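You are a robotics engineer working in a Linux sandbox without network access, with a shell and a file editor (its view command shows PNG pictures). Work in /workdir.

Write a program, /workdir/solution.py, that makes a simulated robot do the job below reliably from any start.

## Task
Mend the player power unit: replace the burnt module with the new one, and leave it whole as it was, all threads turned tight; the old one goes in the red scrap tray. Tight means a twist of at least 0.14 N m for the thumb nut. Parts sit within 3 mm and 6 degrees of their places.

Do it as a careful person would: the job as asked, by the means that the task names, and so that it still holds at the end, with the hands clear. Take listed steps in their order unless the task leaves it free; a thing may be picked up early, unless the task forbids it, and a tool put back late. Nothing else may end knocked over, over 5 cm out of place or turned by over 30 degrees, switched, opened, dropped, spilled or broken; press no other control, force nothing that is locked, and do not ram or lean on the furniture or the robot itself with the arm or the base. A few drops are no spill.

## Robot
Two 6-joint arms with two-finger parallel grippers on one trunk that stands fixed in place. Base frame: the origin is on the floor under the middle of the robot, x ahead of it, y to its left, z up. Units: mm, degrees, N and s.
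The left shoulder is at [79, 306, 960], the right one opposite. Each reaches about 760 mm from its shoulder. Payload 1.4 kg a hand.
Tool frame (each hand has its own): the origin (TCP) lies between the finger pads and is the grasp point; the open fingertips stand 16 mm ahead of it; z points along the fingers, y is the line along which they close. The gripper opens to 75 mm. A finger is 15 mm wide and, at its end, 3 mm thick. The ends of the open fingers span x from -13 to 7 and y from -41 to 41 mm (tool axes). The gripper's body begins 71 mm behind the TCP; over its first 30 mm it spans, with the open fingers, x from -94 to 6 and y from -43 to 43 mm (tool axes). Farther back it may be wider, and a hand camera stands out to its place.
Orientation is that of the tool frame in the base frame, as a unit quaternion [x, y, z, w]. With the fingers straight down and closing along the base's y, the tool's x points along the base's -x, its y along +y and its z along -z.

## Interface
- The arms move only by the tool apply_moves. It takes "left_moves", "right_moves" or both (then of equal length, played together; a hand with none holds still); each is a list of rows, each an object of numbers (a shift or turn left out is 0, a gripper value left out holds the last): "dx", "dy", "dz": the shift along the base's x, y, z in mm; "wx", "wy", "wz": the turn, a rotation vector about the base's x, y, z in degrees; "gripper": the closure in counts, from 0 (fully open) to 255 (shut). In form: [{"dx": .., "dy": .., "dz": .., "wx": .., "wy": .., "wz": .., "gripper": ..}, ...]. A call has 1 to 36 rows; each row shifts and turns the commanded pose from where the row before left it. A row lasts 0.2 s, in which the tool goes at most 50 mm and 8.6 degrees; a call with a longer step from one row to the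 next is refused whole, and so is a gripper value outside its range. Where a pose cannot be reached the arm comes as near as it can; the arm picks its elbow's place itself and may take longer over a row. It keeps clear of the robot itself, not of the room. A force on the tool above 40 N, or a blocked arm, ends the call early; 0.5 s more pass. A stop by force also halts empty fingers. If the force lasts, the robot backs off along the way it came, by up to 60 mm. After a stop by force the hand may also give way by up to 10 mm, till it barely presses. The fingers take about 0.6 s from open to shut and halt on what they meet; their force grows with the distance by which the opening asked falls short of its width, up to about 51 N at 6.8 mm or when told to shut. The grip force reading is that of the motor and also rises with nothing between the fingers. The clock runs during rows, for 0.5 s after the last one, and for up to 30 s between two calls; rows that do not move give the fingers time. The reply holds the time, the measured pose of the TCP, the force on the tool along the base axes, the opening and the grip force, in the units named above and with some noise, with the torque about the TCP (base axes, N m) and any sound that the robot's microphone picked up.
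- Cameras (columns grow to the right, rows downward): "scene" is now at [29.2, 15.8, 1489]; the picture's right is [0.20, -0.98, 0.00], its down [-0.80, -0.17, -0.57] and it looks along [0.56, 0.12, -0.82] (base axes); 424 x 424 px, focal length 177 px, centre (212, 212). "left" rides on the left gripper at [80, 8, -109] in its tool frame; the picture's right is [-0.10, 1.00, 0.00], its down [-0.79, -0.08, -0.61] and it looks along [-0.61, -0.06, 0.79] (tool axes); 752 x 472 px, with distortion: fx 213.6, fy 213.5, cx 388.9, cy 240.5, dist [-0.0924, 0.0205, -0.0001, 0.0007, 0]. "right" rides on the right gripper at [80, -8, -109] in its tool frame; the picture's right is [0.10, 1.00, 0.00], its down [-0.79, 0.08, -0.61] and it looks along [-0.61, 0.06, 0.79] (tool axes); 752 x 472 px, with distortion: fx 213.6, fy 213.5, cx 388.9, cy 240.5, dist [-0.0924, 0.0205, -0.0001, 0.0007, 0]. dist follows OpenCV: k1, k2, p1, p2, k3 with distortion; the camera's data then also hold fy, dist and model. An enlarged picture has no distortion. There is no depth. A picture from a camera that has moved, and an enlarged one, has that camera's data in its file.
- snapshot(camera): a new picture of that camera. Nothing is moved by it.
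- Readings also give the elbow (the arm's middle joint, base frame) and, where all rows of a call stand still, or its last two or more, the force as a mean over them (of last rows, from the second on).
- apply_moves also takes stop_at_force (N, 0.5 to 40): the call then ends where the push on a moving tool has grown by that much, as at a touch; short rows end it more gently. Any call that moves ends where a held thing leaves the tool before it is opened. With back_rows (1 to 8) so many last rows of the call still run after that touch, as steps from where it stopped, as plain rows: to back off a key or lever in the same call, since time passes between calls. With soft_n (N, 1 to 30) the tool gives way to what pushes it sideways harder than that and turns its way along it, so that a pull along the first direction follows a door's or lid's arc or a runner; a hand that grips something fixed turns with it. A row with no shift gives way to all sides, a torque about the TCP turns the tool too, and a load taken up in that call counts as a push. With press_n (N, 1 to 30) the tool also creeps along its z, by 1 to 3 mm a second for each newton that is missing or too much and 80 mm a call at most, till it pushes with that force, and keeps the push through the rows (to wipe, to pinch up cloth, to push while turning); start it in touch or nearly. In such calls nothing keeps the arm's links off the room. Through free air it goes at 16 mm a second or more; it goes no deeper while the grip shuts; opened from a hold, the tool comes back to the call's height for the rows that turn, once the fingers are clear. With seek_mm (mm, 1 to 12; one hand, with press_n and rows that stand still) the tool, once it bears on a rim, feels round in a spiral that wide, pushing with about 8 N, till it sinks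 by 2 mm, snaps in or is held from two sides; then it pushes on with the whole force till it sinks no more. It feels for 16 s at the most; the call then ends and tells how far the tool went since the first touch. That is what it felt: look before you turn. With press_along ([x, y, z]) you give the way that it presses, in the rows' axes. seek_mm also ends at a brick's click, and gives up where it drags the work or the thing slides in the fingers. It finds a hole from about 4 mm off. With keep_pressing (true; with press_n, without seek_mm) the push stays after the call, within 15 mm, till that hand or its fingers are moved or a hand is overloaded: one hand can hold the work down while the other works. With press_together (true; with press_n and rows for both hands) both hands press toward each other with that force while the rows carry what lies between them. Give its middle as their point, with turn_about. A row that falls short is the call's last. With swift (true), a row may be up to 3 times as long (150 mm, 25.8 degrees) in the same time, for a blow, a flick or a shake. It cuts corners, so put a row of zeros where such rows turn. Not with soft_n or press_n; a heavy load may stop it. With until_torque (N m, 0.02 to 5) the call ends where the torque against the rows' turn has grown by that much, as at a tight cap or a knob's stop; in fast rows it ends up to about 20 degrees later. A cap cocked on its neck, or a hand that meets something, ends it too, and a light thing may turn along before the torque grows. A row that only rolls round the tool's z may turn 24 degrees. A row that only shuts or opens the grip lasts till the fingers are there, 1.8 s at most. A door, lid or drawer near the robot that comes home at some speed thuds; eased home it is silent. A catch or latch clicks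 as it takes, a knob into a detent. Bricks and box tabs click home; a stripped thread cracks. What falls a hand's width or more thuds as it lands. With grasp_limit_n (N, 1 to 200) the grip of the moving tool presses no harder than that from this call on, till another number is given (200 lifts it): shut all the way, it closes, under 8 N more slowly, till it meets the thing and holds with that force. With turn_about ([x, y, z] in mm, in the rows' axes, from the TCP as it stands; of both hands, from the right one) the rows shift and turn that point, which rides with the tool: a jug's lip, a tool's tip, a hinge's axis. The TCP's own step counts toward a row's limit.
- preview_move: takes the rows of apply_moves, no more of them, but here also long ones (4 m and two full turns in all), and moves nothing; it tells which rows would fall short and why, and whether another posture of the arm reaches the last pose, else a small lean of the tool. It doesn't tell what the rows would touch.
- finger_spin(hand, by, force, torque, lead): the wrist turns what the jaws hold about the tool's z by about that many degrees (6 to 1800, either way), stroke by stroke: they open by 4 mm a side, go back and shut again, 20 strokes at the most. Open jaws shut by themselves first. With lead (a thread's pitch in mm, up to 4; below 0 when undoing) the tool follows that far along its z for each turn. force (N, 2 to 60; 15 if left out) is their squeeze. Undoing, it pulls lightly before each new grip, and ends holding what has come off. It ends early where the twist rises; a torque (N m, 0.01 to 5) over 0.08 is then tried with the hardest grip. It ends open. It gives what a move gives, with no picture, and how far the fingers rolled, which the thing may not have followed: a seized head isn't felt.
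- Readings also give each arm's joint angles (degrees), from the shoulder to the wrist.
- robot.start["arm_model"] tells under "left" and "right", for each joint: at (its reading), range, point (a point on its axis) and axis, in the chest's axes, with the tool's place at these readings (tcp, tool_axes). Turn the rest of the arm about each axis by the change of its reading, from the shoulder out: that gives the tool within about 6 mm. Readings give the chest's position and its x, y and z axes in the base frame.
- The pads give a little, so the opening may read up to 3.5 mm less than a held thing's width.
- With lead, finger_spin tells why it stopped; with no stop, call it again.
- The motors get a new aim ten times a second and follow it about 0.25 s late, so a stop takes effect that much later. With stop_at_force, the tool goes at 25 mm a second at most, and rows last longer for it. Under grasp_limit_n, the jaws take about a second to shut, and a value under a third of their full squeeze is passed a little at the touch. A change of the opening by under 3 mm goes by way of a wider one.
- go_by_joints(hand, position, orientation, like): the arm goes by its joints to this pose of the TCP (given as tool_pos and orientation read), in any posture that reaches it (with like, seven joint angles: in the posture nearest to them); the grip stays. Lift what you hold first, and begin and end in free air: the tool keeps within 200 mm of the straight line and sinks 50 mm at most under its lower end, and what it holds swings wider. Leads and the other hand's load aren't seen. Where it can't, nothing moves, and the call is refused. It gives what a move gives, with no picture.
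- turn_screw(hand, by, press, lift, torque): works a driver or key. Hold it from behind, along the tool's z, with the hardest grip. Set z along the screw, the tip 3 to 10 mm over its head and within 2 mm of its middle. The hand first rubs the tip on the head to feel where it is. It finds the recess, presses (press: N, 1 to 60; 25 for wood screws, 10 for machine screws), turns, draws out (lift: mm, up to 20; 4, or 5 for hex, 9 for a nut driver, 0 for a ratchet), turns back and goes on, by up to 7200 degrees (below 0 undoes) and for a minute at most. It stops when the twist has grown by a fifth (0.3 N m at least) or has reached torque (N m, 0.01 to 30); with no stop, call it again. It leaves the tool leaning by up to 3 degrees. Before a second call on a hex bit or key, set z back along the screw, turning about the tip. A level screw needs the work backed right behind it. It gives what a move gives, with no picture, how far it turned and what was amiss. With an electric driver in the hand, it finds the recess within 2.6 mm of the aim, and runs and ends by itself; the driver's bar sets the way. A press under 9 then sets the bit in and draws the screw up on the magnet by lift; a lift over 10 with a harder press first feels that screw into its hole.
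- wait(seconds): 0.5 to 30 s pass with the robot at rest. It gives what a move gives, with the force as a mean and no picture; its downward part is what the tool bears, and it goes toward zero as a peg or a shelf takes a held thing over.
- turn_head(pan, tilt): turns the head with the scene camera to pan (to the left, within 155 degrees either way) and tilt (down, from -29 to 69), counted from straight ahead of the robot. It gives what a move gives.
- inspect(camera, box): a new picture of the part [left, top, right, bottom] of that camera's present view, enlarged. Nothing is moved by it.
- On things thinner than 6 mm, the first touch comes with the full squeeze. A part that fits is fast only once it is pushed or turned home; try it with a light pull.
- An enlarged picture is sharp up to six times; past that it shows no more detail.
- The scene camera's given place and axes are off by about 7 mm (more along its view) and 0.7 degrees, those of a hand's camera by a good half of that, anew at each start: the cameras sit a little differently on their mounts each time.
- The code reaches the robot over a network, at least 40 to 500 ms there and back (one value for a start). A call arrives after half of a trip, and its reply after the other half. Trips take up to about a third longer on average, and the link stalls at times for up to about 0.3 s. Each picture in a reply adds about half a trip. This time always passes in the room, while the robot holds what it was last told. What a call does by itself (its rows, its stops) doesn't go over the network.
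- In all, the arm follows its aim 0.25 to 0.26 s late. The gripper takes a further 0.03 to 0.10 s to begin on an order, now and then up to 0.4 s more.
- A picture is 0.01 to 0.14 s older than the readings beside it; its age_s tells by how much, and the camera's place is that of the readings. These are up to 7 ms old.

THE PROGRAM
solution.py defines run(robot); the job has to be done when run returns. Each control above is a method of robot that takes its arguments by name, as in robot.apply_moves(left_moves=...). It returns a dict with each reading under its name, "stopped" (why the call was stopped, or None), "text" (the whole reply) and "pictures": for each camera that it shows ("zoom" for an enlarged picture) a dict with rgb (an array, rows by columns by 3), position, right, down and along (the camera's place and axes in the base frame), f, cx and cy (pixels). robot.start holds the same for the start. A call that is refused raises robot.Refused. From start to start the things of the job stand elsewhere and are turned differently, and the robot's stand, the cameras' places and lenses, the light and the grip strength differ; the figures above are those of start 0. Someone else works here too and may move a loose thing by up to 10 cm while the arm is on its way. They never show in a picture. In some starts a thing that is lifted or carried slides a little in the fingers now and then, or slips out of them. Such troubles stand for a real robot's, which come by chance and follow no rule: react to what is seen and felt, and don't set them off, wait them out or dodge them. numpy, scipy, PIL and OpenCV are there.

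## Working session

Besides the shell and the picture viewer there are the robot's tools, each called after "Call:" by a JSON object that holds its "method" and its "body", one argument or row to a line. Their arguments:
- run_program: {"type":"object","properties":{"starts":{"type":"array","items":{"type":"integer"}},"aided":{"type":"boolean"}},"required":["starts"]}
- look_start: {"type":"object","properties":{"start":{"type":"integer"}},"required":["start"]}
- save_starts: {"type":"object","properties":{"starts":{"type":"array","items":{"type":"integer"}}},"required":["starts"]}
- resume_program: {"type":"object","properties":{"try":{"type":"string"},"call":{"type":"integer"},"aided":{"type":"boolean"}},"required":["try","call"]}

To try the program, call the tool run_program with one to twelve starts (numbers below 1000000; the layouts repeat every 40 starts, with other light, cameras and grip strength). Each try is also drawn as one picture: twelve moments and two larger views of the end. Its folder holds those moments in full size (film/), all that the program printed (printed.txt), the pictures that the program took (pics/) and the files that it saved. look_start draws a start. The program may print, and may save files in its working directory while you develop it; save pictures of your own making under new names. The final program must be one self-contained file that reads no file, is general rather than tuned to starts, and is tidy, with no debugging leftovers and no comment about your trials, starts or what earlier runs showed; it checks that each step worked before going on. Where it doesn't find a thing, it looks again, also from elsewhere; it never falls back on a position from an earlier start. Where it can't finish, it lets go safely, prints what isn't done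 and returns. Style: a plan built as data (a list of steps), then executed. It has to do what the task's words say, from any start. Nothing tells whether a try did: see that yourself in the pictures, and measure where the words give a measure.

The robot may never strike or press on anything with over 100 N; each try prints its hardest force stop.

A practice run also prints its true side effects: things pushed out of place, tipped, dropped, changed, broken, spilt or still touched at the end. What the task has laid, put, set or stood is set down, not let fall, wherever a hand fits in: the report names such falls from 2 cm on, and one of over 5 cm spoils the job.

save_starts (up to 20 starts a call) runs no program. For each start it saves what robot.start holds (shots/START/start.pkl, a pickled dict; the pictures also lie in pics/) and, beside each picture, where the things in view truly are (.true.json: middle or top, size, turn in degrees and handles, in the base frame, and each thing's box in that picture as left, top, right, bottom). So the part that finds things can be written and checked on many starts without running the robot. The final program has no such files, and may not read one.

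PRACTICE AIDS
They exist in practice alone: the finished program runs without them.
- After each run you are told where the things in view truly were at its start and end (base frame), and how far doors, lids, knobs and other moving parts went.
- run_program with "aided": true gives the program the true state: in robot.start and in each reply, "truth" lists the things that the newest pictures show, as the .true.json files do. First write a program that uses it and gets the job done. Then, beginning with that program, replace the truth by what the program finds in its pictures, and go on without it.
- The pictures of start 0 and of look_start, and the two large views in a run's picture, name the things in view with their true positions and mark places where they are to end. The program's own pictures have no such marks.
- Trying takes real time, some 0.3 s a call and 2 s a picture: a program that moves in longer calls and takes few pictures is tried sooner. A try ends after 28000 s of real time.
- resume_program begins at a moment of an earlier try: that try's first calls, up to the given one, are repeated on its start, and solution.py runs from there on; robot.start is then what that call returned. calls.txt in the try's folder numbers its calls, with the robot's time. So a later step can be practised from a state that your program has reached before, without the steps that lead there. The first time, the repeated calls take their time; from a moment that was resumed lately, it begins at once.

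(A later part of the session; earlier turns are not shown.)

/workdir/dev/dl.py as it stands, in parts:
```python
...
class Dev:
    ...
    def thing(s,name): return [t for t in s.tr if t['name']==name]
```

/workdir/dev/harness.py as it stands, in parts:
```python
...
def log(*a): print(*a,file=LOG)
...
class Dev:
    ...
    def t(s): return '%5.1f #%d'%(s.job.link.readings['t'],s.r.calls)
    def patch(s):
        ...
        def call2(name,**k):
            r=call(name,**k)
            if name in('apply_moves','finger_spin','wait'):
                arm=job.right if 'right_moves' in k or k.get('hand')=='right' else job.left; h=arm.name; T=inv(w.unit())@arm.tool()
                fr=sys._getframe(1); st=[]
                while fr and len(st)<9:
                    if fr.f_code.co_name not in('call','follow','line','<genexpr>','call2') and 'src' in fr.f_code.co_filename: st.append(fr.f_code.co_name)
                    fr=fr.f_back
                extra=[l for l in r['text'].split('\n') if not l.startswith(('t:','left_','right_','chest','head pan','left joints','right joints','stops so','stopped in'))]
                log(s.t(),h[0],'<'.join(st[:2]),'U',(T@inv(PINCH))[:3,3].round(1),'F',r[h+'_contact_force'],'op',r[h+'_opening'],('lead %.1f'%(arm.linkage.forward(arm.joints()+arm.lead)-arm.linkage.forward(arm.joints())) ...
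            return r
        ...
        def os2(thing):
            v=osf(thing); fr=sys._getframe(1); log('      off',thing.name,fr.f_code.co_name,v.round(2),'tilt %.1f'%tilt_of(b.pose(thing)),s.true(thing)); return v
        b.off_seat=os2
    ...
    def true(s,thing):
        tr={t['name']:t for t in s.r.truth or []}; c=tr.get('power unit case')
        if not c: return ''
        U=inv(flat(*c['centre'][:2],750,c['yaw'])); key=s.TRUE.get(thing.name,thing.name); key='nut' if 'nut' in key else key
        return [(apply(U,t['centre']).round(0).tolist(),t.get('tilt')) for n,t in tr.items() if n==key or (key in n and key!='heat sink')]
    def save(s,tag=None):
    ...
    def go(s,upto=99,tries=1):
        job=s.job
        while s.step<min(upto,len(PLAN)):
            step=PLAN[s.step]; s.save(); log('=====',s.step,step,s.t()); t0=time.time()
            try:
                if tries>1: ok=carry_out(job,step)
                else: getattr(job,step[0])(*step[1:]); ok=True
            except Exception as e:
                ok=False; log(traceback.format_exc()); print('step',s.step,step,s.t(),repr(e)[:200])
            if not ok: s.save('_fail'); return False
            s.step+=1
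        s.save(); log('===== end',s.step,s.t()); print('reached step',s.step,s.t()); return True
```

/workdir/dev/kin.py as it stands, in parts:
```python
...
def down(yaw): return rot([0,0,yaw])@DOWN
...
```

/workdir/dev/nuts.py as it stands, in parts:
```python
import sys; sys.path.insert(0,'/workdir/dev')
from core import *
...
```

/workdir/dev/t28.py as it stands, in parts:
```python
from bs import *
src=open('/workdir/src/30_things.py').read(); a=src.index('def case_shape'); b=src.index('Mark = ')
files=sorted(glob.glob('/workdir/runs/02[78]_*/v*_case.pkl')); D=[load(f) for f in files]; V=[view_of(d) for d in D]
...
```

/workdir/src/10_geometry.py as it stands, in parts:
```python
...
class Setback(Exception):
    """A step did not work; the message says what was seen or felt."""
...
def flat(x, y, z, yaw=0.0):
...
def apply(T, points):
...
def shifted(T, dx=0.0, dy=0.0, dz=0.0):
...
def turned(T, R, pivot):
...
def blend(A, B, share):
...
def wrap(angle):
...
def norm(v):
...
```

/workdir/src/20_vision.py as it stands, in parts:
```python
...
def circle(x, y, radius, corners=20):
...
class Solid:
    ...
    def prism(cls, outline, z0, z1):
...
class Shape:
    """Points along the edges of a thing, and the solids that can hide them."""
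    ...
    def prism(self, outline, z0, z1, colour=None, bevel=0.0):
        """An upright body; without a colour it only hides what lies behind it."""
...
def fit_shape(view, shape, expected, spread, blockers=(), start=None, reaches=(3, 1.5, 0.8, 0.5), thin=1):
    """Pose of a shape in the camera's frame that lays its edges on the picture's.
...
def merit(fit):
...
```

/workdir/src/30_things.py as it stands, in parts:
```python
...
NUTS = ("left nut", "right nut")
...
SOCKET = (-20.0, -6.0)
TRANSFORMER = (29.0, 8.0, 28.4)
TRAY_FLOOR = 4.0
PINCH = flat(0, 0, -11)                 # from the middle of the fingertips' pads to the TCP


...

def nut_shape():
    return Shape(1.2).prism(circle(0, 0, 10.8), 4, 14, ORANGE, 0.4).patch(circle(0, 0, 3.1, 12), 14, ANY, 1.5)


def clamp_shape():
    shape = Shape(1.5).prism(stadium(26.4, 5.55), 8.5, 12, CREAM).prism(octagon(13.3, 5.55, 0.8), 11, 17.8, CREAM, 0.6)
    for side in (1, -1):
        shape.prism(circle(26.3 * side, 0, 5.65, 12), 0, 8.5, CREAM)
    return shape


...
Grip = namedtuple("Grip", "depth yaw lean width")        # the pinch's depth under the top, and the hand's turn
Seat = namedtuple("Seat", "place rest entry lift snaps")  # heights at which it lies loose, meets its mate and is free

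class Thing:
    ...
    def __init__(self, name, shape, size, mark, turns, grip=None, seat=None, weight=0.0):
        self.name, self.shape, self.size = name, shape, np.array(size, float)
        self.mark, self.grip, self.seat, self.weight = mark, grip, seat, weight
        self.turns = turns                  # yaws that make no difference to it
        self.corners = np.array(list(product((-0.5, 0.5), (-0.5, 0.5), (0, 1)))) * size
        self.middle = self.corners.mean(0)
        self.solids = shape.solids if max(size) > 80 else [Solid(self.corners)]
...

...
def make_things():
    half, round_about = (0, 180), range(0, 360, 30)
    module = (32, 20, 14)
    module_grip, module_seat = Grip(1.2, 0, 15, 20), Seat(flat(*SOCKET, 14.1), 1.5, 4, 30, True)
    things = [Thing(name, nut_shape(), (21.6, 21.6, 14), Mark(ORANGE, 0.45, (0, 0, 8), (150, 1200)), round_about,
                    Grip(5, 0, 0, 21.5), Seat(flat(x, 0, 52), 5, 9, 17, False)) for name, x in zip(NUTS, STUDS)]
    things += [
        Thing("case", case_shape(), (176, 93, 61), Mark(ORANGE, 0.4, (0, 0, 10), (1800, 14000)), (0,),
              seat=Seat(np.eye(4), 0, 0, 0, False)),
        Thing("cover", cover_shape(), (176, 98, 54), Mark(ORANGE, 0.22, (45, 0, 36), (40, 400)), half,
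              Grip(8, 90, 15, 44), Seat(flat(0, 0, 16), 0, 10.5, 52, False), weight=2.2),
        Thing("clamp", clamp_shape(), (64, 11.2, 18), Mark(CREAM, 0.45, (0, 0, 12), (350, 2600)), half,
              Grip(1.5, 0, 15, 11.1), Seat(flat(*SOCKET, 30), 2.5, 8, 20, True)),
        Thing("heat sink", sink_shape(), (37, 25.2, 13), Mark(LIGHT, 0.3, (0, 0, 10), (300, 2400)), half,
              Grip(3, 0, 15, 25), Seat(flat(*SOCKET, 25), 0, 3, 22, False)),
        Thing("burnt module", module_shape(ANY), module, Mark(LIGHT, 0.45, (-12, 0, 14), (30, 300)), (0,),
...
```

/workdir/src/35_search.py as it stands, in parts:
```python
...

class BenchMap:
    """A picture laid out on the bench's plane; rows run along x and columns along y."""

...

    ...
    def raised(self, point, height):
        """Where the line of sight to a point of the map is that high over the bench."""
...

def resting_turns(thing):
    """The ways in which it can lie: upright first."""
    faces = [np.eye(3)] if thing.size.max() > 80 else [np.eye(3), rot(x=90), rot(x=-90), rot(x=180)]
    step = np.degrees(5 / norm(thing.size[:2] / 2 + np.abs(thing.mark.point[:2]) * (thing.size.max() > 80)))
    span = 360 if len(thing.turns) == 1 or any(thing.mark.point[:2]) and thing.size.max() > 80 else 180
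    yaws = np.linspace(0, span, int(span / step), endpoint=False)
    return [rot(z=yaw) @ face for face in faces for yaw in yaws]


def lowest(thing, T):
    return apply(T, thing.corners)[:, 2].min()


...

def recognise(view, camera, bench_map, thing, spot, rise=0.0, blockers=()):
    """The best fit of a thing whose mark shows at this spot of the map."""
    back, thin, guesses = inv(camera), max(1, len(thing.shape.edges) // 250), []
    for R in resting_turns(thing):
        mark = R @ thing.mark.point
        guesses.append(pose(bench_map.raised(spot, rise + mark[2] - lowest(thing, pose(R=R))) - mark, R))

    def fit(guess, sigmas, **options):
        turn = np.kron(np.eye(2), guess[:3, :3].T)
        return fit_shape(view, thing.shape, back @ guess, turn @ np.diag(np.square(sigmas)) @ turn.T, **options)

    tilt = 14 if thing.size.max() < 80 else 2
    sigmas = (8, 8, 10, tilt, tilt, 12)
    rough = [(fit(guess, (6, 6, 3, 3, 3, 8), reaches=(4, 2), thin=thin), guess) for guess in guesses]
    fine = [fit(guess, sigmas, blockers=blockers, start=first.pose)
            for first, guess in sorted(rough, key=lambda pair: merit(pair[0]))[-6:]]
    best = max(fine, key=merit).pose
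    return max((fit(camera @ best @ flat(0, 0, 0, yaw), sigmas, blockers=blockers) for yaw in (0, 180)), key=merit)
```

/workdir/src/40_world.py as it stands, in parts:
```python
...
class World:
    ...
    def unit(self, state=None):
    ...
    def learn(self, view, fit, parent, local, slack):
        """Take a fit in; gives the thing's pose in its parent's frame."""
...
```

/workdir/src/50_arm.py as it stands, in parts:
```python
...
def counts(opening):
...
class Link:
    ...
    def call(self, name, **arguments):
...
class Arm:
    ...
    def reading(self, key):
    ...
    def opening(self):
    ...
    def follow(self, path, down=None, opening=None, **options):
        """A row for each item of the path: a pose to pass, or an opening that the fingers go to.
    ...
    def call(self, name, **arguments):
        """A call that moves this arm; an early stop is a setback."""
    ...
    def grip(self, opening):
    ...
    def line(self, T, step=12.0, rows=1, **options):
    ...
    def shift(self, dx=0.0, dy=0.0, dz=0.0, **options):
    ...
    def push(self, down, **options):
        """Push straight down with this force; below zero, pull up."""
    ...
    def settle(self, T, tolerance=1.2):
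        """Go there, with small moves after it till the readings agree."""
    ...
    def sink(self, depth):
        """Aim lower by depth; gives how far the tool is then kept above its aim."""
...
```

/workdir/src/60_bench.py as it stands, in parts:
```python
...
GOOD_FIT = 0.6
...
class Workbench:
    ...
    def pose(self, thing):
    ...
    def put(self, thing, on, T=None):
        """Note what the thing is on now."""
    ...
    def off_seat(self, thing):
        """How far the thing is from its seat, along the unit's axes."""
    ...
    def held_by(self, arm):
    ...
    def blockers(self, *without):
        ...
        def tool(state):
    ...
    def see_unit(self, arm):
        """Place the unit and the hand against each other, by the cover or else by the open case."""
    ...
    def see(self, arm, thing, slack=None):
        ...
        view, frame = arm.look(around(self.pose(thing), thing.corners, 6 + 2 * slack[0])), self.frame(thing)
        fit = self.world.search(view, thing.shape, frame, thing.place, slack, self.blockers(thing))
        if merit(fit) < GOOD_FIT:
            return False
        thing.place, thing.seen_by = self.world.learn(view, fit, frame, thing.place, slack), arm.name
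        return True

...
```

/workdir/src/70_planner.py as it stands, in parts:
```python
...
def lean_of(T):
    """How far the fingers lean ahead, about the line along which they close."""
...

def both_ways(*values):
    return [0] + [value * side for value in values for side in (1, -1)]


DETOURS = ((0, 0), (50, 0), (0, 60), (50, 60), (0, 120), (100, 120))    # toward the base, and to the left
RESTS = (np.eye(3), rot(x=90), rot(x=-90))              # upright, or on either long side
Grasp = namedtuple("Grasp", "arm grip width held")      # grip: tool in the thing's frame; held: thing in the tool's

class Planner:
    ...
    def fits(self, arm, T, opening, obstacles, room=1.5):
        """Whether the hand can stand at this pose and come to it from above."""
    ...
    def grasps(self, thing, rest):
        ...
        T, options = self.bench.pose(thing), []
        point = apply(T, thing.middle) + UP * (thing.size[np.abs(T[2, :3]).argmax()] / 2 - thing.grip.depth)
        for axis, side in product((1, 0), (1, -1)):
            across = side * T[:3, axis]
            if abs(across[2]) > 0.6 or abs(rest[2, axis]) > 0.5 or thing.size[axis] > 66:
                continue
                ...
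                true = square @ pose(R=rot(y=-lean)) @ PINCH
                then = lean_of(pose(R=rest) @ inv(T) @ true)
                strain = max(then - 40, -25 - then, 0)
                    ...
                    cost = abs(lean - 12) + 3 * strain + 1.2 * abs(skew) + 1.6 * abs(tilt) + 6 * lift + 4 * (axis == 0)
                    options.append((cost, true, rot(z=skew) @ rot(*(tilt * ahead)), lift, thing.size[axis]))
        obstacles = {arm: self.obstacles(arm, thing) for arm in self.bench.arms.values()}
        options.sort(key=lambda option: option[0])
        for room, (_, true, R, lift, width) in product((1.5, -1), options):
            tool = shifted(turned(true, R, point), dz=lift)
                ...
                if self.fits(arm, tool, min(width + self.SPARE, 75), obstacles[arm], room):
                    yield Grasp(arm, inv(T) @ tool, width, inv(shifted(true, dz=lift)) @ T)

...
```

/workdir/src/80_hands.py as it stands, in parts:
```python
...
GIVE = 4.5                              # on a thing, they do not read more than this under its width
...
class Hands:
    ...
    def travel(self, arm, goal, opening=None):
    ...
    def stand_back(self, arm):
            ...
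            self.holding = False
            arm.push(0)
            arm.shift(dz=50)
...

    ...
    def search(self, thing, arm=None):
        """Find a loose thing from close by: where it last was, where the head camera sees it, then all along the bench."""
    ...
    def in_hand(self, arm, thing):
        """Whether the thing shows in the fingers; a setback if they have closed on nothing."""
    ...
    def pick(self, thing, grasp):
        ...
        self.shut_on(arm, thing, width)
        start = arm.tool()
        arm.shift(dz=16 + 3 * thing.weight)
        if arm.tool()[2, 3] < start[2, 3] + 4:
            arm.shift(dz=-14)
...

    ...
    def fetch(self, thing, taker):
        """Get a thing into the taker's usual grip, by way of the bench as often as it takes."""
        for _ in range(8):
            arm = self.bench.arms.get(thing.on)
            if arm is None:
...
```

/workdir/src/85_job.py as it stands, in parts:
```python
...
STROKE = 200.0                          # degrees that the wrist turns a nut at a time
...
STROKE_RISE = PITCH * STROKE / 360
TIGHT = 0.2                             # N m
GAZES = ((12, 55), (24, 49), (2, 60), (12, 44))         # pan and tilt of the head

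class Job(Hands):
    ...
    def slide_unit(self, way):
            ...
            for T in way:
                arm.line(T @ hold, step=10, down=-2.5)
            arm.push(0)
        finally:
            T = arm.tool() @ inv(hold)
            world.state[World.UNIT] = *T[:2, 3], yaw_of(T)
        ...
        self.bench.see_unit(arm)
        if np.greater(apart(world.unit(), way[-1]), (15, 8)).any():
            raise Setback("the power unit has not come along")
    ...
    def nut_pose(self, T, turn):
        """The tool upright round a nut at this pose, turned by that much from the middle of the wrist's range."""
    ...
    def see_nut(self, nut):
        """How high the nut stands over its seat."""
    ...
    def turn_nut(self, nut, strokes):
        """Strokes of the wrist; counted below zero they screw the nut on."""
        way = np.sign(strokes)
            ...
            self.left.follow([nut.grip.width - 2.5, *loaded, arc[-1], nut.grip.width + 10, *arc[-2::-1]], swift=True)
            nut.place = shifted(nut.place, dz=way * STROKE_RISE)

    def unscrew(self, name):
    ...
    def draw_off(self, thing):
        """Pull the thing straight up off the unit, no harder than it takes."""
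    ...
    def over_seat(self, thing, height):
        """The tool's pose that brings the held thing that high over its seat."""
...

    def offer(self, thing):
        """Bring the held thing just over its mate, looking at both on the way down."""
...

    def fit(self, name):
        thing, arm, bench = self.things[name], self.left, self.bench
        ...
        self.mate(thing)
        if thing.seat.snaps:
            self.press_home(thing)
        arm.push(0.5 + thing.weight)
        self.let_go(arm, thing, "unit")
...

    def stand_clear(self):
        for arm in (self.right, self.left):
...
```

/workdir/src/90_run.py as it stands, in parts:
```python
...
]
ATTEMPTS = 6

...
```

```bash
cd /workdir; cp -r src /tmp/src_before_037; cat > /tmp/ed.py <<'E'
def sub(p,a,b,n=1):
    p='/workdir/src/'+p; s=open(p).read(); assert s.count(a)>=1,(p,a); assert n!=1 or s.count(a)==1,(p,a,s.count(a)); open(p,'w').write(s.replace(a,b))
def between(p,a,b,new):
    p='/workdir/src/'+p; s=open(p).read(); i=s.index(a); j=s.index(b,i+1) if b else len(s); open(p,'w').write(s[:i]+new+s[j:])
E
cp /tmp/ed.py dev/ed.py; python3 - <<'E'
import sys; sys.path.insert(0,'/workdir/dev')
from ed import *
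between('30_things.py','def nut_shape','def clamp_shape','''def nut_shape():
    shape = Shape(1.2).prism(circle(0, 0, 10.8), 4, 14, ORANGE, 0.4).patch(circle(0, 0, 3.1, 12), 14, ANY, 1.5)
    shape.prism(circle(0, 0, 6, 16), 0, 4, ORANGE)
    return shape.patch(circle(0, 0, 3.75, 16), 0, ANY, 1.5, -UP).patch(circle(0, 0, 5.8, 24), 0, ANY, 1.5, -UP)


''')
sub('30_things.py','''Seat = namedtuple("Seat", "place rest entry lift snaps")  # heights at which it lies loose, meets its mate and is free''',
'''Seat = namedtuple("Seat", "place rest inside entry lift snaps")
# Heights over the seat: it lies loose at rest, is surely in below inside, meets its mate at entry and is free at lift.''')
sub('30_things.py','Seat(flat(*SOCKET, 14.1), 1.5, 4, 30, True)','Seat(flat(*SOCKET, 14.1), 1.5, 3, 4, 30, True)')
sub('30_things.py','Seat(flat(x, 0, 52), 5, 9, 17, False)','Seat(flat(x, 0, 52), 5, 6.4, 9, 17, False)')
sub('30_things.py','Seat(np.eye(4), 0, 0, 0, False)','Seat(np.eye(4), 0, 0, 0, 0, False)')
sub('30_things.py','Seat(flat(0, 0, 16), 0, 10.5, 52, False)','Seat(flat(0, 0, 16), 0, 4, 10.5, 52, False)')
sub('30_things.py','Seat(flat(*SOCKET, 30), 2.5, 8, 20, True)','Seat(flat(*SOCKET, 30), 2.5, 5, 8, 20, True)')
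sub('30_things.py','Seat(flat(*SOCKET, 25), 0, 3, 22, False)','Seat(flat(*SOCKET, 25), 0, 1.7, 3, 22, False)')
sub('30_things.py','''        self.turns = turns                  # yaws that make no difference to it
''','''        self.turns = turns                  # yaws that make no difference to it
        self.round = len(turns) > 2
''')
sub('30_things.py','TRAY_FLOOR = 4.0\n','TRAY_FLOOR = 4.0\nNUT_DISC = (0.0, 0.0, 9.0)\n')
between('35_search.py','def resting_turns','def lowest','''def resting_turns(thing):
    """For each face on which it can lie, the turns that a search starts from."""
    big = thing.size.max() > 80
    step = np.degrees(5 / norm(thing.size[:2] / 2 + np.abs(thing.mark.point[:2]) * big))
    span = 360 if len(thing.turns) == 1 or big and any(thing.mark.point[:2]) else 180
    yaws = np.linspace(0, span, int(span / step), endpoint=False)
    return [[rot(z=yaw) @ face for yaw in (yaws[:1] if thing.round and abs(face[2, 2]) > 0.5 else yaws)]
            for face in (FACES[:1] if big else FACES)]


''')
sub('35_search.py','class BenchMap:','''FACES = (np.eye(3), rot(x=90), rot(x=-90), rot(x=180))  # upright, on either long side, upside down


class BenchMap:''')
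between('35_search.py','def recognise',None,'''def recognise(view, camera, bench_map, thing, spot, rise=0.0, blockers=()):
    """The best fit of a thing whose mark shows at this spot of the map."""
    back, thin, faces = inv(camera), max(1, len(thing.shape.edges) // 250), resting_turns(thing)
    tilt = 14 if len(faces) > 1 else 2
    sigmas, fine = (8, 8, 10, tilt, tilt, 12), []

    def lying(R):
        mark = R @ thing.mark.point
        return pose(bench_map.raised(spot, rise + mark[2] - lowest(thing, pose(R=R))) - mark, R)

    def fit(guess, sigmas, **options):
        turn = np.kron(np.eye(2), guess[:3, :3].T)
        return fit_shape(view, thing.shape, back @ guess, turn @ np.diag(np.square(sigmas)) @ turn.T, **options)

    for turns in faces:
        rough = [(fit(guess, (6, 6, 3, 3, 3, 8), reaches=(4, 2), thin=thin), guess) for guess in map(lying, turns)]
        fine += [fit(guess, sigmas, blockers=blockers, start=first.pose)
                 for first, guess in sorted(rough, key=lambda pair: merit(pair[0]))[-max(3, 6 // len(faces)):]]
    best = max(fine, key=merit).pose
    return max((fit(camera @ best @ flat(0, 0, 0, yaw), sigmas, blockers=blockers) for yaw in (0, 180)), key=merit)
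''')
sub('60_bench.py','''        fit = self.world.search(view, thing.shape, frame, thing.place, slack, self.blockers(thing))
        if merit(fit) < GOOD_FIT:
            return False
        thing.place, thing.seen_by = self.world.learn(view, fit, frame, thing.place, slack), arm.name
''','''        places = [thing.place]
        if thing.round and thing.on != "unit":      # its outline is the same either way up
            places.append(thing.place @ turned(np.eye(4), rot(x=180), NUT_DISC))
        fit, place = max(((self.world.search(view, thing.shape, frame, place, slack, self.blockers(thing)), place)
                          for place in places), key=lambda pair: merit(pair[0]))
        if merit(fit) < GOOD_FIT:
            return False
        thing.place, thing.seen_by = self.world.learn(view, fit, frame, place, slack), arm.name
''')
sub('70_planner.py','RESTS = (np.eye(3), rot(x=90), rot(x=-90))              # upright, or on either long side\n','')
sub('70_planner.py','RESTS','FACES',0); sub('80_hands.py','RESTS','FACES',0)
sub('70_planner.py','def both_ways','''def stances(thing, T):
    """The poses that are the same as T to a round thing and have its x axis level."""
    if not thing.round:
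        return [T]
    turns = range(0, 180, 30) if abs(T[2, 2]) > 0.95 else [np.degrees(np.arctan2(-T[2, 0], T[2, 1]))]
    return [T @ flat(0, 0, 0, turn) for turn in turns]


def pinch_point(thing, T):
    """Where to take a thing that lies in any way: near its top, but a nut by its widest."""
    if thing.round:
        point = apply(T, NUT_DISC)
        return point + UP * max(0, NUT_DISC[2] + lowest(thing, T) - point[2])
    return apply(T, thing.middle) + UP * (thing.size[np.abs(T[2, :3]).argmax()] / 2 - thing.grip.depth)


def both_ways''')
sub('70_planner.py','''        point = apply(T, thing.middle) + UP * (thing.size[np.abs(T[2, :3]).argmax()] / 2 - thing.grip.depth)
        for axis, side in product((1, 0), (1, -1)):
            across = side * T[:3, axis]
''','''        point = pinch_point(thing, T)
        for stance, axis, side in product(stances(thing, T), (1, 0), (1, -1)):
            across = side * stance[:3, axis]
''')
sub('70_planner.py','then = lean_of(pose(R=rest) @ inv(T) @ true)','then = lean_of(pose(R=rest) @ inv(stance) @ true)')
sub('70_planner.py','options.append((cost, true, rot(z=skew) @ rot(*(tilt * ahead)), lift, thing.size[axis]))','options.append((cost, stance, true, rot(z=skew) @ rot(*(tilt * ahead)), lift, thing.size[axis]))')
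sub('70_planner.py','for room, (_, true, R, lift, width) in','for room, (_, stance, true, R, lift, width) in')
sub('70_planner.py','inv(shifted(true, dz=lift)) @ T)','inv(shifted(true, dz=lift)) @ stance)')
sub('80_hands.py','''        start = arm.tool()
        arm.shift(dz=16 + 3 * thing.weight)''','''        start = arm.tool()
        held = pose((inv(start) @ self.bench.pose(thing) @ grip)[:3, 3] * (1, 0, 1)) @ held
        arm.shift(dz=16 + 3 * thing.weight)''')
sub('85_job.py','TIGHT = 0.2                             # N m\n','''TIGHT, TIGHT_ENOUGH = 0.22, 0.18        # N m as they read, with about 0.025 of the wrist's own friction
BEARING = 10.0                          # N on the nut, so that the unit does not turn along
PROBES = ((0, 0), (0, 0), (1.2, 0), (-1.2, 0), (0, 1.2), (0, -1.2))    # where a part feels for its mate
''')
sub('85_job.py','''                arm.line(T @ hold, step=10, down=-2.5)
''','''                arm.line(T @ hold, step=10, down=-2.5)
            goal = way[-1] @ hold
            arm.line(blend(pose(np.r_[arm.tool()[:2, 3], goal[2, 3]], arm.tool()[:3, :3]), goal, 1.9), step=6, down=-2.5)
''')
sub('85_job.py','(15, 8)).any()','(20, 10)).any()')
sub('85_job.py','''            nut.place = shifted(nut.place, dz=way * STROKE_RISE)
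''','''            nut.place = shifted(nut.seat.place, dz=max(0, self.bench.off_seat(nut)[2] + way * STROKE_RISE))
''')
sub('85_job.py','''"""Strokes of the wrist; counted below zero they screw the nut on."""''','''"""Strokes of the wrist; counted below zero they screw the nut on, and their light grip slips once it is down."""''')
between('85_job.py','    def offer','    def fit(','''    def lower(self, thing):
        """Lower the held thing till it is borne; gives how high it then stands over its seat."""
        for _ in range(int(thing.seat.entry / 4) + 4):
            if self.left.sink(4) > 3 + 2.5 * thing.weight:
                break
        return self.bench.off_seat(thing)[2]

    def gauge(self, nut):
        """Touch the cover with the held nut: a picture gives its direction well, but hardly its distance."""
        arm, bench = self.left, self.bench
        inward = self.world.unit()[:3, 0] * -0.3 * nut.seat.place[0, 3]
        for height in (nut.seat.entry + 7, 4):
            arm.line(shifted(self.over_seat(nut, height), *inward))
        error = self.lower(nut)
        if abs(error) > 4:
            raise Setback(f"the {nut.name} meets the cover {error:.1f} mm from where it should")
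        sight = apply(bench.pose(nut), NUT_DISC) - (arm.tool() @ self.world.mounts[arm.name])[:3, 3]
        bench.put(nut, arm.name, shifted(bench.pose(nut), *(-error * sight / sight[2])))
        arm.shift(dz=nut.seat.entry + 8)
        arm.line(self.over_seat(nut, nut.seat.entry + 6))
        bench.see_unit(arm)

    def offer(self, thing):
        """Bring the held thing over its mate, looking at both on the way down."""
        arm, bench, seat = self.left, self.bench, thing.seat
        self.travel(arm, self.over_seat(thing, seat.lift + 12))
        bench.see_unit(arm)
        if not self.in_hand(arm, thing):
            raise Setback(f"the {thing.name} does not show in the fingers")
        arm.settle(self.over_seat(thing, seat.entry + 9), 1.5)
        if thing.name != "cover":       # it hides the case from here on
            bench.see_unit(arm)
        self.in_hand(arm, thing)
        if thing.name in NUTS:
            self.gauge(thing)

    def rub_in(self, thing):
        """Circle the held thing on its mate under a light load, so that it drops in where it fits."""
        middle = self.over_seat(thing, self.bench.off_seat(thing)[2])
        spiral = [rot(z=angle) @ (6 * np.sin(np.radians(angle / 6)), 0, 0) for angle in range(0, 1081, 40)]
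        self.left.push(1.5)
        self.left.follow([shifted(middle, *offset) for offset in spiral], down=1.5)
        return self.lower(thing)

    def press_home(self, thing):
        """Whether it snaps in under a push, and then stands a pull that is lighter than the unit."""
        for force in (3, 5.5, 8):
            self.left.push(force)
            if "snap" in self.link.heard:
                self.left.push(-2)
                return self.bench.off_seat(thing)[2] < 3
        self.left.push(0)
        return False

    def mate(self, thing):
        """Get the thing into the left hand and put it onto its mate."""
        arm, seat = self.left, thing.seat
        self.fetch(thing, arm)
        self.stand_back(self.right)
        self.offer(thing)
        self.link.heard = ""
        for probe in PROBES:
            arm.settle(shifted(self.over_seat(thing, seat.entry + 2), *probe), 0.7)
            height = self.lower(thing)
            if height > seat.rest + 1:
                height = self.rub_in(thing)
            if arm.opening() < thing.width - GIVE or height < -4:
                break
            if height < seat.inside and (not seat.snaps or self.press_home(thing)):
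                return
        raise Setback(f"the {thing.name} does not go home; it stands {height:.1f} mm over its seat")

''')
sub('85_job.py','''        if thing.seat.snaps:
            self.press_home(thing)
        arm.push''','''        arm.push''')
between('85_job.py','''        for _ in range(8):
            strokes = min(3''','    def stand_clear','''        for _ in range(9):
            strokes = max(0, round(self.see_nut(nut) / STROKE_RISE)) + 1
            self.turn_nut(nut, -min(strokes, 4))
            if strokes <= 4 and self.tighten(nut) > TIGHT_ENOUGH and self.see_nut(nut) < 2:
                return arm.shift(dz=Planner.HOVER)
        if self.see_nut(nut) > nut.seat.rest - 1.2:
            arm.settle(self.nut_pose(self.bench.pose(nut), STROKE / 2), 1)
            self.draw_off(nut)
        raise Setback(f"the {name} does not turn tight")

    def tighten(self, nut):
        """A slow turn with the hardest grip; gives the greatest twist that it met, as a mean of three readings."""
        arm, twists, turn = self.left, [0, 0, 0], 0
        arm.settle(self.nut_pose(self.bench.pose(nut), STROKE / 4), 1)
        arm.grip(0)
        arm.push(BEARING)
        start = arm.tool()
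        while turn < 0.6 * STROKE and np.mean(twists[-3:]) < TIGHT:
            turn += 3 if max(twists[-2:]) > TIGHT / 2 else 9
            arm.line(turned(start, rot(z=-turn), start[:3, 3]), rows=2, down=BEARING)
            twists.append(arm.reading("ft_torque")[2])
        arm.push(0)
        arm.grip(nut.grip.width + 10)
        return np.convolve(twists, np.ones(3) / 3).max()

''')
sub('90_run.py','ATTEMPTS = 6','ATTEMPTS = 10')
E
python3 - <<'E'
p='/workdir/dev/harness.py'; s=open(p).read()
s=s.replace("log('=====',s.step,step,s.t())","log('=====',s.step,step,s.t(),time.strftime('%H:%M:%S'),'cpu %.0f'%time.process_time())")
s=s.replace("r[h+'_contact_force'],'op'","r[h+'_contact_force'],*(['Mz',r[h+'_ft_torque'][2]] if 'tighten' in st else []),'op'")
s=s.replace("return [(apply(U,t['centre']).round(0).tolist(),t.get('tilt')) for","return [(apply(U,t['centre']).round(0).tolist(),t.get('tilt'),*([wrap(t['yaw']-c['yaw'])] if key=='nut' else [])) for")
s=s.replace("v=osf(thing); fr=sys._getframe(1); log(","v=osf(thing); fr=sys._getframe(1); fr.f_code.co_name!='turn_nut' and log(")
open(p,'w').write(s)
E
./build.sh
```

```text
 2002 11586 96978 solution.py
```

```bash
cd /workdir; cat >> dev/harness.py <<'E'
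def start_no(): return int(os.getcwd().split('start')[-1])
def dropper(d,plan,seed=0):
    """opens the fingers during a carry, as a slip would; plan: {(step index): number of drops}"""
    job=d.job; call=job.link.call; rng=np.random.default_rng(seed); plan=dict(plan)
    def call3(name,**k):
        h='left' if 'left_moves' in k else 'right'; arm=job.bench.arms[h]; th=job.bench.held_by(arm)
        if name=='apply_moves' and k.get('swift') and th and plan.get(d.step,0)>0 and len(k[h+'_moves'])>3 and arm.opening()>th.width-GIVE:
            plan[d.step]-=1; rows=[dict(r) for r in k[h+'_moves']]; i=int(rng.integers(0,len(rows)-1)); rows=rows[:i+3]
            rows[i]['gripper']=counts(min(75,th.width+8)); call(name,**{h+'_moves':rows},swift=True)
            r=dict(call(name,**{h+'_moves':[{'gripper':counts(th.width-SQUEEZE)},{},{},{},{},{}]})); r['stopped']='DROP TEST row %d of %d'%(i,len(k[h+'_moves']))
            d.r.snapshot(camera='scene'); log('   DROPPED',th.name,d.true(th)); return r
        return call(name,**k)
    job.link.call=call3
E
cat > solution.py <<'E'
import sys; sys.path.insert(0,'/workdir/dev')
from harness import *
core.ATTEMPTS=7
def run(robot):
    d=Dev(robot); n=start_no()
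    plans={1000:{2:2,3:1,12:2,13:1}, 1002:{4:1,5:1,6:1,7:1,8:1,9:1,10:1,11:1}}
    if n in plans: dropper(d,plans[n],n)
    d.go(tries=2)
E
```

```text
(no output)
```

Call:
{"method": "run_program", "body": {
  "starts": [1000,1002,25,1],
  "aided": true
}}

```text
start 1000: the program ran to its end; ended at 1046 s after 513 calls; force stops 0; side effects: pu nut0 on the floor; pu case is still touched; pu sink is still touched; picture: runs/037_start1000/film.png
truly, at the start (base frame, mm): power unit case middle [528.0, 250.0, 780.0], turned -125.0 degrees; vented cover middle [528.0, 250.0, 793.0], turned -125.0 degrees; new module middle [508.0, -144.0, 757.0], turned 54.0 degrees; thumb nut middle [572.0, 314.0, 809.0], turned -125.0 degrees; thumb nut middle [484.0, 185.0, 809.0], turned -125.0 degrees; red scrap tray top [507.0, 42.0, 754.0], turned 117.0 degrees; scrap tray middle [507.0, 42.0, 760.0], turned 117.0 degrees; parts pad middle [615.0, -105.0, 754.0], turned -90.0 degrees
truly, at the end (base frame, mm): power unit case middle [459.0, 235.0, 780.0], turned -92.0 degrees; heat sink middle [476.0, 253.0, 773.0], turned -92.0 degrees; vented cover middle [476.0, 566.0, 777.0], turned -77.0 degrees; new module middle [508.0, -144.0, 757.0], turned 54.0 degrees; heat sink clamp middle [530.0, 400.0, 759.0], turned 11.0 degrees; thumb nut middle [380.0, 346.0, 7.0], turned 127.0 degrees; thumb nut middle [399.0, 379.0, 757.0], turned 127.0 degrees; burnt module middle [454.0, 255.0, 771.0], turned -91.0 degrees; red scrap tray top [507.0, 42.0, 754.0], turned 117.0 degrees; scrap tray middle [507.0, 42.0, 760.0], turned 117.0 degrees; parts pad middle [615.0, -105.0, 754.0], turned -90.0 degrees; player front panel middle [822.0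, 122.0, 789.0], turned -5.0 degrees; large cross screwdriver middle [774.0, 76.0, 795.0], turned -178.0 degrees; steel rule middle [861.0, 228.0, 751.0], turned -172.0 degrees; player top cover middle [837.0, 30.0, 765.0], turned -95.0 degrees; tweezers leg middle [864.0, 359.0, 755.0], turned to -0.0 degrees (shut 0.0, open 4.0)
truly, parts that move: tweezers leg turns from 0 (shut) to 4 (open) degrees: -0 at the start, -0 to -0 on the way, -0 at the end; meter dial turns from 0 (shut) to 180 (open) degrees: 90 at the start, 90 to 90 on the way, 90 at the end; narrow ribbon cable turns from -12 (shut) to 80 (open) degrees: 2 at the start, 2 to 2 on the way, 2 at the end; wide ribbon cable turns from -12 (shut) to 80 (open) degrees: -0 at the start, -0 to -0 on the way, -0 at the end; pump release button slides from 0 (shut) to 2 (open) mm: -0 at the start, -0 to -0 on the way, -0 at the end; pump plunger slides from 0 (shut) to 36 (open) mm: -0 at the start, -0 to -0 on the way, -0 at the end; top grey drawer unit drawer slides from 0 (shut) to 455 (open) mm: 0 at the start, 0 to 0 on the way, 0 at the end
unscrew left nut: the left arm DROP TEST row 3 of 16
unscrew left nut: the left arm DROP TEST row 5 of 11
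unscrew left nut: the left nut is not to be found
unscrew left nut: the left nut is not to be found
unscrew left nut: the left nut is not to be found
unscrew left nut: the left nut is not to be found
unscrew right nut: the left arm DROP TEST row 13 of 17
take_off heat sink: the fingers closed to 28.0 mm on the heat sink, which is 25 wide
take_off heat sink: the fingers closed to 17.7 mm on the heat sink, which is 25 wide
take_off heat sink: the fingers closed to 17.4 mm on the heat sink, which is 25 wide
take_off heat sink: the fingers closed to 18.0 mm on the heat sink, which is 25 wide
take_off heat sink: the fingers closed to 17.7 mm on the heat sink, which is 25 wide
take_off heat sink: the fingers closed to 17.5 mm on the heat sink, which is 25 wide
take_off heat sink: the fingers closed to 18.2 mm on the heat sink, which is 25 wide

start 1002: the program ran to its end; ended at 1149 s after 543 calls; force stops 0; side effects: pu case is still touched; pu burnt was dropped, not set down; picture: runs/037_start1002/film.png
truly, at the start (base frame, mm): power unit case middle [440.0, -10.0, 780.0], turned -77.0 degrees; heat sink middle [430.0, 9.0, 781.0], turned -77.0 degrees; vented cover middle [440.0, -9.0, 793.0], turned -77.0 degrees; new module middle [483.0, -153.0, 757.0], turned -136.0 degrees; thumb nut middle [422.0, 66.0, 809.0], turned -77.0 degrees; thumb nut middle [458.0, -85.0, 809.0], turned -77.0 degrees; red scrap tray top [390.0, -225.0, 754.0], turned -90.0 degrees; scrap tray middle [390.0, -225.0, 760.0], turned -90.0 degrees; parts pad middle [515.0, -205.0, 754.0], turned -90.0 degrees; power unit leaflet middle [406.0, -509.0, 883.0], turned -90.0 degrees; soldering iron middle [667.0, -305.0, 789.0], turned 0.0 degrees
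truly, at the end (base frame, mm): power unit case middle [448.0, 215.0, 780.0], turned -97.0 degrees; heat sink middle [393.0, 409.0, 756.0], turned 2.0 degrees; vented cover middle [501.0, 440.0, 777.0], turned -85.0 degrees; new module middle [483.0, -153.0, 757.0], turned -136.0 degrees; heat sink clamp middle [364.0, 285.0, 755.0], turned -78.0 degrees; thumb nut middle [435.0, 385.0, 757.0], turned -114.0 degrees; thumb nut middle [486.0, 381.0, 757.0], turned -111.0 degrees; burnt module middle [587.0, 266.0, 757.0], turned 139.0 degrees; red scrap tray top [390.0, -225.0, 754.0], turned -90.0 degrees; tweezers leg middle [764.0, 259.0, 755.0], turned to -0.0 degrees (shut 0.0, open 4.0); steel tweezers middle [753.0, 258.0, 751.0], turned -173.0 degrees; desoldering pump middle [720.0, 428.0, 759.0], turned -34.0 degrees; power unit leaflet middle [406.0, -509.0, 883.0], turned -90.0 degrees; steel rule middle [761.0, 128.0, 751.0], turned -172.0 degrees; scrap tray middle [390.0, -225.0, 760.0], turned -90.0 degrees; red test probe middle [796.0, 204.0, 755.0], turned -155.0 degrees
truly, parts that move: narrow ribbon cable turns from -12 (shut) to 80 (open) degrees: 2 at the start, 2 to 2 on the way, 2 at the end; meter dial turns from 0 (shut) to 180 (open) degrees: 90 at the start, 90 to 90 on the way, 90 at the end; wide ribbon cable turns from -12 (shut) to 80 (open) degrees: -0 at the start, -0 to -0 on the way, -0 at the end; pump release button slides from 0 (shut) to 2 (open) mm: -0 at the start, -0 to -0 on the way, -0 at the end; pump plunger slides from 0 (shut) to 36 (open) mm: -0 at the start, -0 to -0 on the way, -0 at the end; tweezers leg turns from 0 (shut) to 4 (open) degrees: -0 at the start, -0 to -0 on the way, -0 at the end
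take_off cover: the left arm DROP TEST row 9 of 16
take_off clamp: the left arm DROP TEST row 6 of 18
take_off clamp: the clamp is not to be found
take_off clamp: the clamp does not show where it lay
take_off clamp: the clamp is not to be found
take_off heat sink: the left arm DROP TEST row 13 of 18
scrap burnt module: the left arm DROP TEST row 5 of 16
scrap burnt module: the fingers closed to 25.1 mm on the burnt module, which is 32 wide
scrap burnt module: the fingers closed to 25.7 mm on the burnt module, which is 32 wide
scrap burnt module: the fingers closed to 25.9 mm on the burnt module, which is 32 wide
scrap burnt module: the fingers closed to 25.8 mm on the burnt module, which is 32 wide
scrap burnt module: the fingers closed to 25.4 mm on the burnt module, which is 32 wide
scrap burnt module: the fingers closed to 26.4 mm on the burnt module, which is 32 wide

start 25: the program ran to its end; ended at 810 s after 413 calls; force stops 0; side effects: none; picture: runs/037_start25/film.png
truly, at the start (base frame, mm): power unit case middle [414.0, 43.0, 780.0], turned -83.0 degrees; vented cover middle [414.0, 43.0, 793.0], turned -83.0 degrees; new module middle [542.0, -243.0, 760.0], turned -130.0 degrees; thumb nut middle [404.0, 121.0, 809.0], turned -83.0 degrees; thumb nut middle [424.0, -34.0, 809.0], turned -83.0 degrees; red scrap tray top [414.0, -193.0, 754.0], turned 51.0 degrees; scrap tray middle [414.0, -193.0, 760.0], turned 51.0 degrees; parts pad middle [514.0, -204.0, 754.0], turned -90.0 degrees
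truly, at the end (base frame, mm): power unit case middle [406.0, 226.0, 780.0], turned -95.0 degrees; heat sink middle [371.0, 444.0, 756.0], turned 26.0 degrees; vented cover middle [424.0, 553.0, 777.0], turned -55.0 degrees; new module middle [542.0, -243.0, 760.0], turned -130.0 degrees; heat sink clamp middle [497.0, 389.0, 759.0], turned 72.0 degrees; thumb nut middle [393.0, 393.0, 757.0], turned -129.0 degrees; thumb nut middle [443.0, 391.0, 757.0], turned -114.0 degrees; burnt module middle [429.0, -191.0, 761.0], turned -34.0 degrees; red scrap tray top [415.0, -195.0, 754.0], turned 51.0 degrees; power unit leaflet middle [432.0, -523.0, 883.0], turned -90.0 degrees; scrap tray middle [415.0, -195.0, 760.0], turned 51.0 degrees; parts pad middle [514.0, -204.0, 754.0], turned -90.0 degrees
truly, parts that move: meter dial turns from 0 (shut) to 180 (open) degrees: 90 at the start, 90 to 90 on the way, 90 at the end; tweezers leg turns from 0 (shut) to 4 (open) degrees: -0 at the start, -0 to -0 on the way, -0 at the end; narrow ribbon cable turns from -12 (shut) to 80 (open) degrees: 2 at the start, 2 to 2 on the way, 2 at the end; pump release button slides from 0 (shut) to 2 (open) mm: -0 at the start, -0 to -0 on the way, -0 at the end; pump plunger slides from 0 (shut) to 36 (open) mm: -0 at the start, -0 to -0 on the way, -0 at the end; wide ribbon cable turns from -12 (shut) to 80 (open) degrees: -0 at the start, -0 to -0 on the way, -0 at the end
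fit new module: the new module does not show where it lay
fit new module: the new module is not to be found
fit new module: the fingers closed to 13.2 mm on the new module, which is 20 wide
fit new module: the new module does not show where it lay
fit new module: the new module does not show where it lay
fit new module: no clear way for the left arm
fit new module: no clear way for the left arm

start 1: the program ran to its end; ended at 1168 s after 677 calls; force stops 0; side effects: none; picture: runs/037_start1/film.png
truly, at the start (base frame, mm): power unit case middle [401.0, 130.0, 780.0], turned -71.0 degrees; heat sink middle [389.0, 147.0, 781.0], turned -71.0 degrees; vented cover middle [401.0, 130.0, 793.0], turned -71.0 degrees; new module middle [479.0, -115.0, 757.0], turned -117.0 degrees; thumb nut middle [376.0, 204.0, 809.0], turned -71.0 degrees; thumb nut middle [426.0, 56.0, 809.0], turned -71.0 degrees; red scrap tray top [369.0, -72.0, 754.0], turned -71.0 degrees; scrap tray middle [369.0, -72.0, 760.0], turned -71.0 degrees; parts pad middle [465.0, -55.0, 754.0], turned -90.0 degrees; power unit leaflet middle [373.0, -362.0, 883.0], turned -92.0 degrees; soldering iron middle [618.0, -155.0, 789.0], turned 0.0 degrees; player front panel middle [672.0, 172.0, 789.0], turned -5.0 degrees; solder reel middle [586.0, -228.0, 761.0], turned 0.0 degrees; large cross screwdriver middle [624.0, 126.0, 795.0], turned -178.0 degrees; iron stand middle [629.0, -155.0, 779.0], turned -90.0 degrees
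truly, at the end (base frame, mm): power unit case middle [396.0, 132.0, 780.0], turned -71.0 degrees; heat sink middle [384.0, 148.0, 781.0], turned -71.0 degrees; vented cover middle [396.0, 133.0, 793.0], turned -71.0 degrees; new module middle [384.0, 149.0, 771.0], turned -71.0 degrees; heat sink clamp middle [384.0, 149.0, 789.0], turned -71.0 degrees; thumb nut middle [370.0, 205.0, 809.0], turned -169.0 degrees; thumb nut middle [422.0, 58.0, 809.0], turned -104.0 degrees; burnt module middle [371.0, -68.0, 761.0], turned 11.0 degrees; red scrap tray top [369.0, -72.0, 754.0], turned -71.0 degrees; power unit leaflet middle [376.0, -363.0, 883.0], turned -92.0 degrees; scrap tray middle [369.0, -72.0, 760.0], turned -71.0 degrees
truly, parts that move: tweezers leg turns from 0 (shut) to 4 (open) degrees: -0 at the start, -0 to -0 on the way, -0 at the end; pump release button slides from 0 (shut) to 2 (open) mm: -0 at the start, -0 to -0 on the way, -0 at the end; pump plunger slides from 0 (shut) to 36 (open) mm: -0 at the start, -0 to -0 on the way, -0 at the end; narrow ribbon cable turns from -12 (shut) to 80 (open) degrees: 2 at the start, 2 to 2 on the way, 2 at the end
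fit new module: the new module is not to be found
reached step 16 1167.7 #677
```

```bash
cd /workdir; for s in 1000 1002 25 1; do echo "## $s"; grep "=====\|!!!!!\|DROPPED\|Error" runs/037_start$s/log.txt | cut -c1-170; done
```

```text
## 1000
===== 0 ('survey',)   0.0 #0 19:39:48 cpu 1
===== 1 ('draw_near',)  23.4 #10 19:40:37 cpu 20
===== 2 ('unscrew', 'left nut')  55.2 #27 19:41:14 cpu 23
   DROPPED left nut [([78.0, 0.0, 59.0], 0, 0.0)]
!!!!! unscrew left nut: the left arm DROP TEST row 3 of 16
   DROPPED left nut [([78.0, 0.0, 59.0], 0, 0.0)]
!!!!! unscrew left nut: the left arm DROP TEST row 5 of 11
!!!!! unscrew left nut: the left nut is not to be found
!!!!! unscrew left nut: the left nut is not to be found
!!!!! unscrew left nut: the left nut is not to be found
!!!!! unscrew left nut: the left nut is not to be found
===== 3 ('unscrew', 'right nut') 562.0 #250 19:51:20 cpu 113
   DROPPED right nut [([-142.0, -67.0, 7.0], 0, -139.0)]
!!!!! unscrew right nut: the left arm DROP TEST row 13 of 17
===== 4 ('take_off', 'cover') 709.4 #318 19:55:05 cpu 129
===== 5 ('take_off', 'clamp') 745.6 #336 19:55:50 cpu 135
===== 6 ('take_off', 'heat sink') 802.5 #365 19:57:18 cpu 147
!!!!! take_off heat sink: the fingers closed to 28.0 mm on the heat sink, which is 25 wide
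!!!!! take_off heat sink: the fingers closed to 17.7 mm on the heat sink, which is 25 wide
!!!!! take_off heat sink: the fingers closed to 17.4 mm on the heat sink, which is 25 wide
!!!!! take_off heat sink: the fingers closed to 18.0 mm on the heat sink, which is 25 wide
!!!!! take_off heat sink: the fingers closed to 17.7 mm on the heat sink, which is 25 wide
!!!!! take_off heat sink: the fingers closed to 17.5 mm on the heat sink, which is 25 wide
!!!!! take_off heat sink: the fingers closed to 18.2 mm on the heat sink, which is 25 wide
## 1002
===== 0 ('survey',)   0.0 #0 19:39:48 cpu 1
===== 1 ('draw_near',)  18.5 #10 19:40:22 cpu 15
===== 2 ('unscrew', 'left nut')  46.5 #24 19:41:00 cpu 17
===== 3 ('unscrew', 'right nut') 161.4 #83 19:43:32 cpu 29
===== 4 ('take_off', 'cover') 288.9 #152 19:46:33 cpu 45
   DROPPED cover [([-222.0, 34.0, 27.0], 0)]
!!!!! take_off cover: the left arm DROP TEST row 9 of 16
===== 5 ('take_off', 'clamp') 328.7 #171 19:47:47 cpu 71
   DROPPED clamp [([-64.0, -35.0, 27.0], 95)]
!!!!! take_off clamp: the left arm DROP TEST row 6 of 18
!!!!! take_off clamp: the clamp is not to be found
!!!!! take_off clamp: the clamp does not show where it lay
!!!!! take_off clamp: the clamp is not to be found
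===== 6 ('take_off', 'heat sink') 643.4 #288 19:54:52 cpu 198
   DROPPED heat sink [([-179.0, -70.0, 6.0], 0)]
!!!!! take_off heat sink: the left arm DROP TEST row 13 of 18
===== 7 ('scrap', 'burnt module') 693.2 #319 19:56:31 cpu 221
   DROPPED burnt module [([-57.0, 137.0, 7.0], 180)]
!!!!! scrap burnt module: the left arm DROP TEST row 5 of 16
!!!!! scrap burnt module: the fingers closed to 25.1 mm on the burnt module, which is 32 wide
!!!!! scrap burnt module: the fingers closed to 25.7 mm on the burnt module, which is 32 wide
!!!!! scrap burnt module: the fingers closed to 25.9 mm on the burnt module, which is 32 wide
!!!!! scrap burnt module: the fingers closed to 25.8 mm on the burnt module, which is 32 wide
!!!!! scrap burnt module: the fingers closed to 25.4 mm on the burnt module, which is 32 wide
!!!!! scrap burnt module: the fingers closed to 26.4 mm on the burnt module, which is 32 wide
## 25
===== 0 ('survey',)   0.0 #0 19:39:48 cpu 1
===== 1 ('draw_near',)  22.7 #10 19:40:40 cpu 23
===== 2 ('unscrew', 'left nut')  52.7 #25 19:41:15 cpu 26
===== 3 ('unscrew', 'right nut') 162.1 #83 19:43:43 cpu 37
===== 4 ('take_off', 'cover') 275.6 #139 19:46:28 cpu 52
===== 5 ('take_off', 'clamp') 305.2 #156 19:47:12 cpu 61
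===== 6 ('take_off', 'heat sink') 360.9 #188 19:48:37 cpu 76
===== 7 ('scrap', 'burnt module') 389.2 #205 19:49:24 cpu 84
===== 8 ('fit', 'new module') 517.9 #285 19:53:36 cpu 139
!!!!! fit new module: the new module does not show where it lay
!!!!! fit new module: the new module is not to be found
!!!!! fit new module: the fingers closed to 13.2 mm on the new module, which is 20 wide
!!!!! fit new module: the new module does not show where it lay
!!!!! fit new module: the new module does not show where it lay
!!!!! fit new module: no clear way for the left arm
!!!!! fit new module: no clear way for the left arm
## 1
===== 0 ('survey',)   0.0 #0 19:39:47 cpu 1
===== 1 ('draw_near',)  20.3 #10 19:40:35 cpu 23
===== 2 ('unscrew', 'left nut')  50.3 #25 19:41:08 cpu 25
===== 3 ('unscrew', 'right nut') 184.5 #94 19:44:12 cpu 40
===== 4 ('take_off', 'cover') 364.9 #180 19:48:24 cpu 61
===== 5 ('take_off', 'clamp') 396.6 #198 19:49:06 cpu 71
===== 6 ('take_off', 'heat sink') 451.4 #229 19:50:30 cpu 85
===== 7 ('scrap', 'burnt module') 481.2 #246 19:51:25 cpu 94
===== 8 ('fit', 'new module') 532.4 #278 19:53:15 cpu 107
!!!!! fit new module: the new module is not to be found
===== 9 ('fit', 'heat sink') 704.8 #379 19:57:19 cpu 157
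===== 10 ('fit', 'clamp') 743.9 #409 19:58:24 cpu 170
===== 11 ('fit', 'cover') 778.2 #437 19:59:19 cpu 178
===== 12 ('screw_on', 'right nut') 817.4 #463 20:00:19 cpu 192
===== 13 ('screw_on', 'left nut') 977.1 #563 20:04:47 cpu 207
===== 14 ('put_back',) 1137.6 #657 20:10:20 cpu 224
===== 15 ('stand_clear',) 1162.9 #676 20:11:19 cpu 228
===== end 16 1167.7 #677
```

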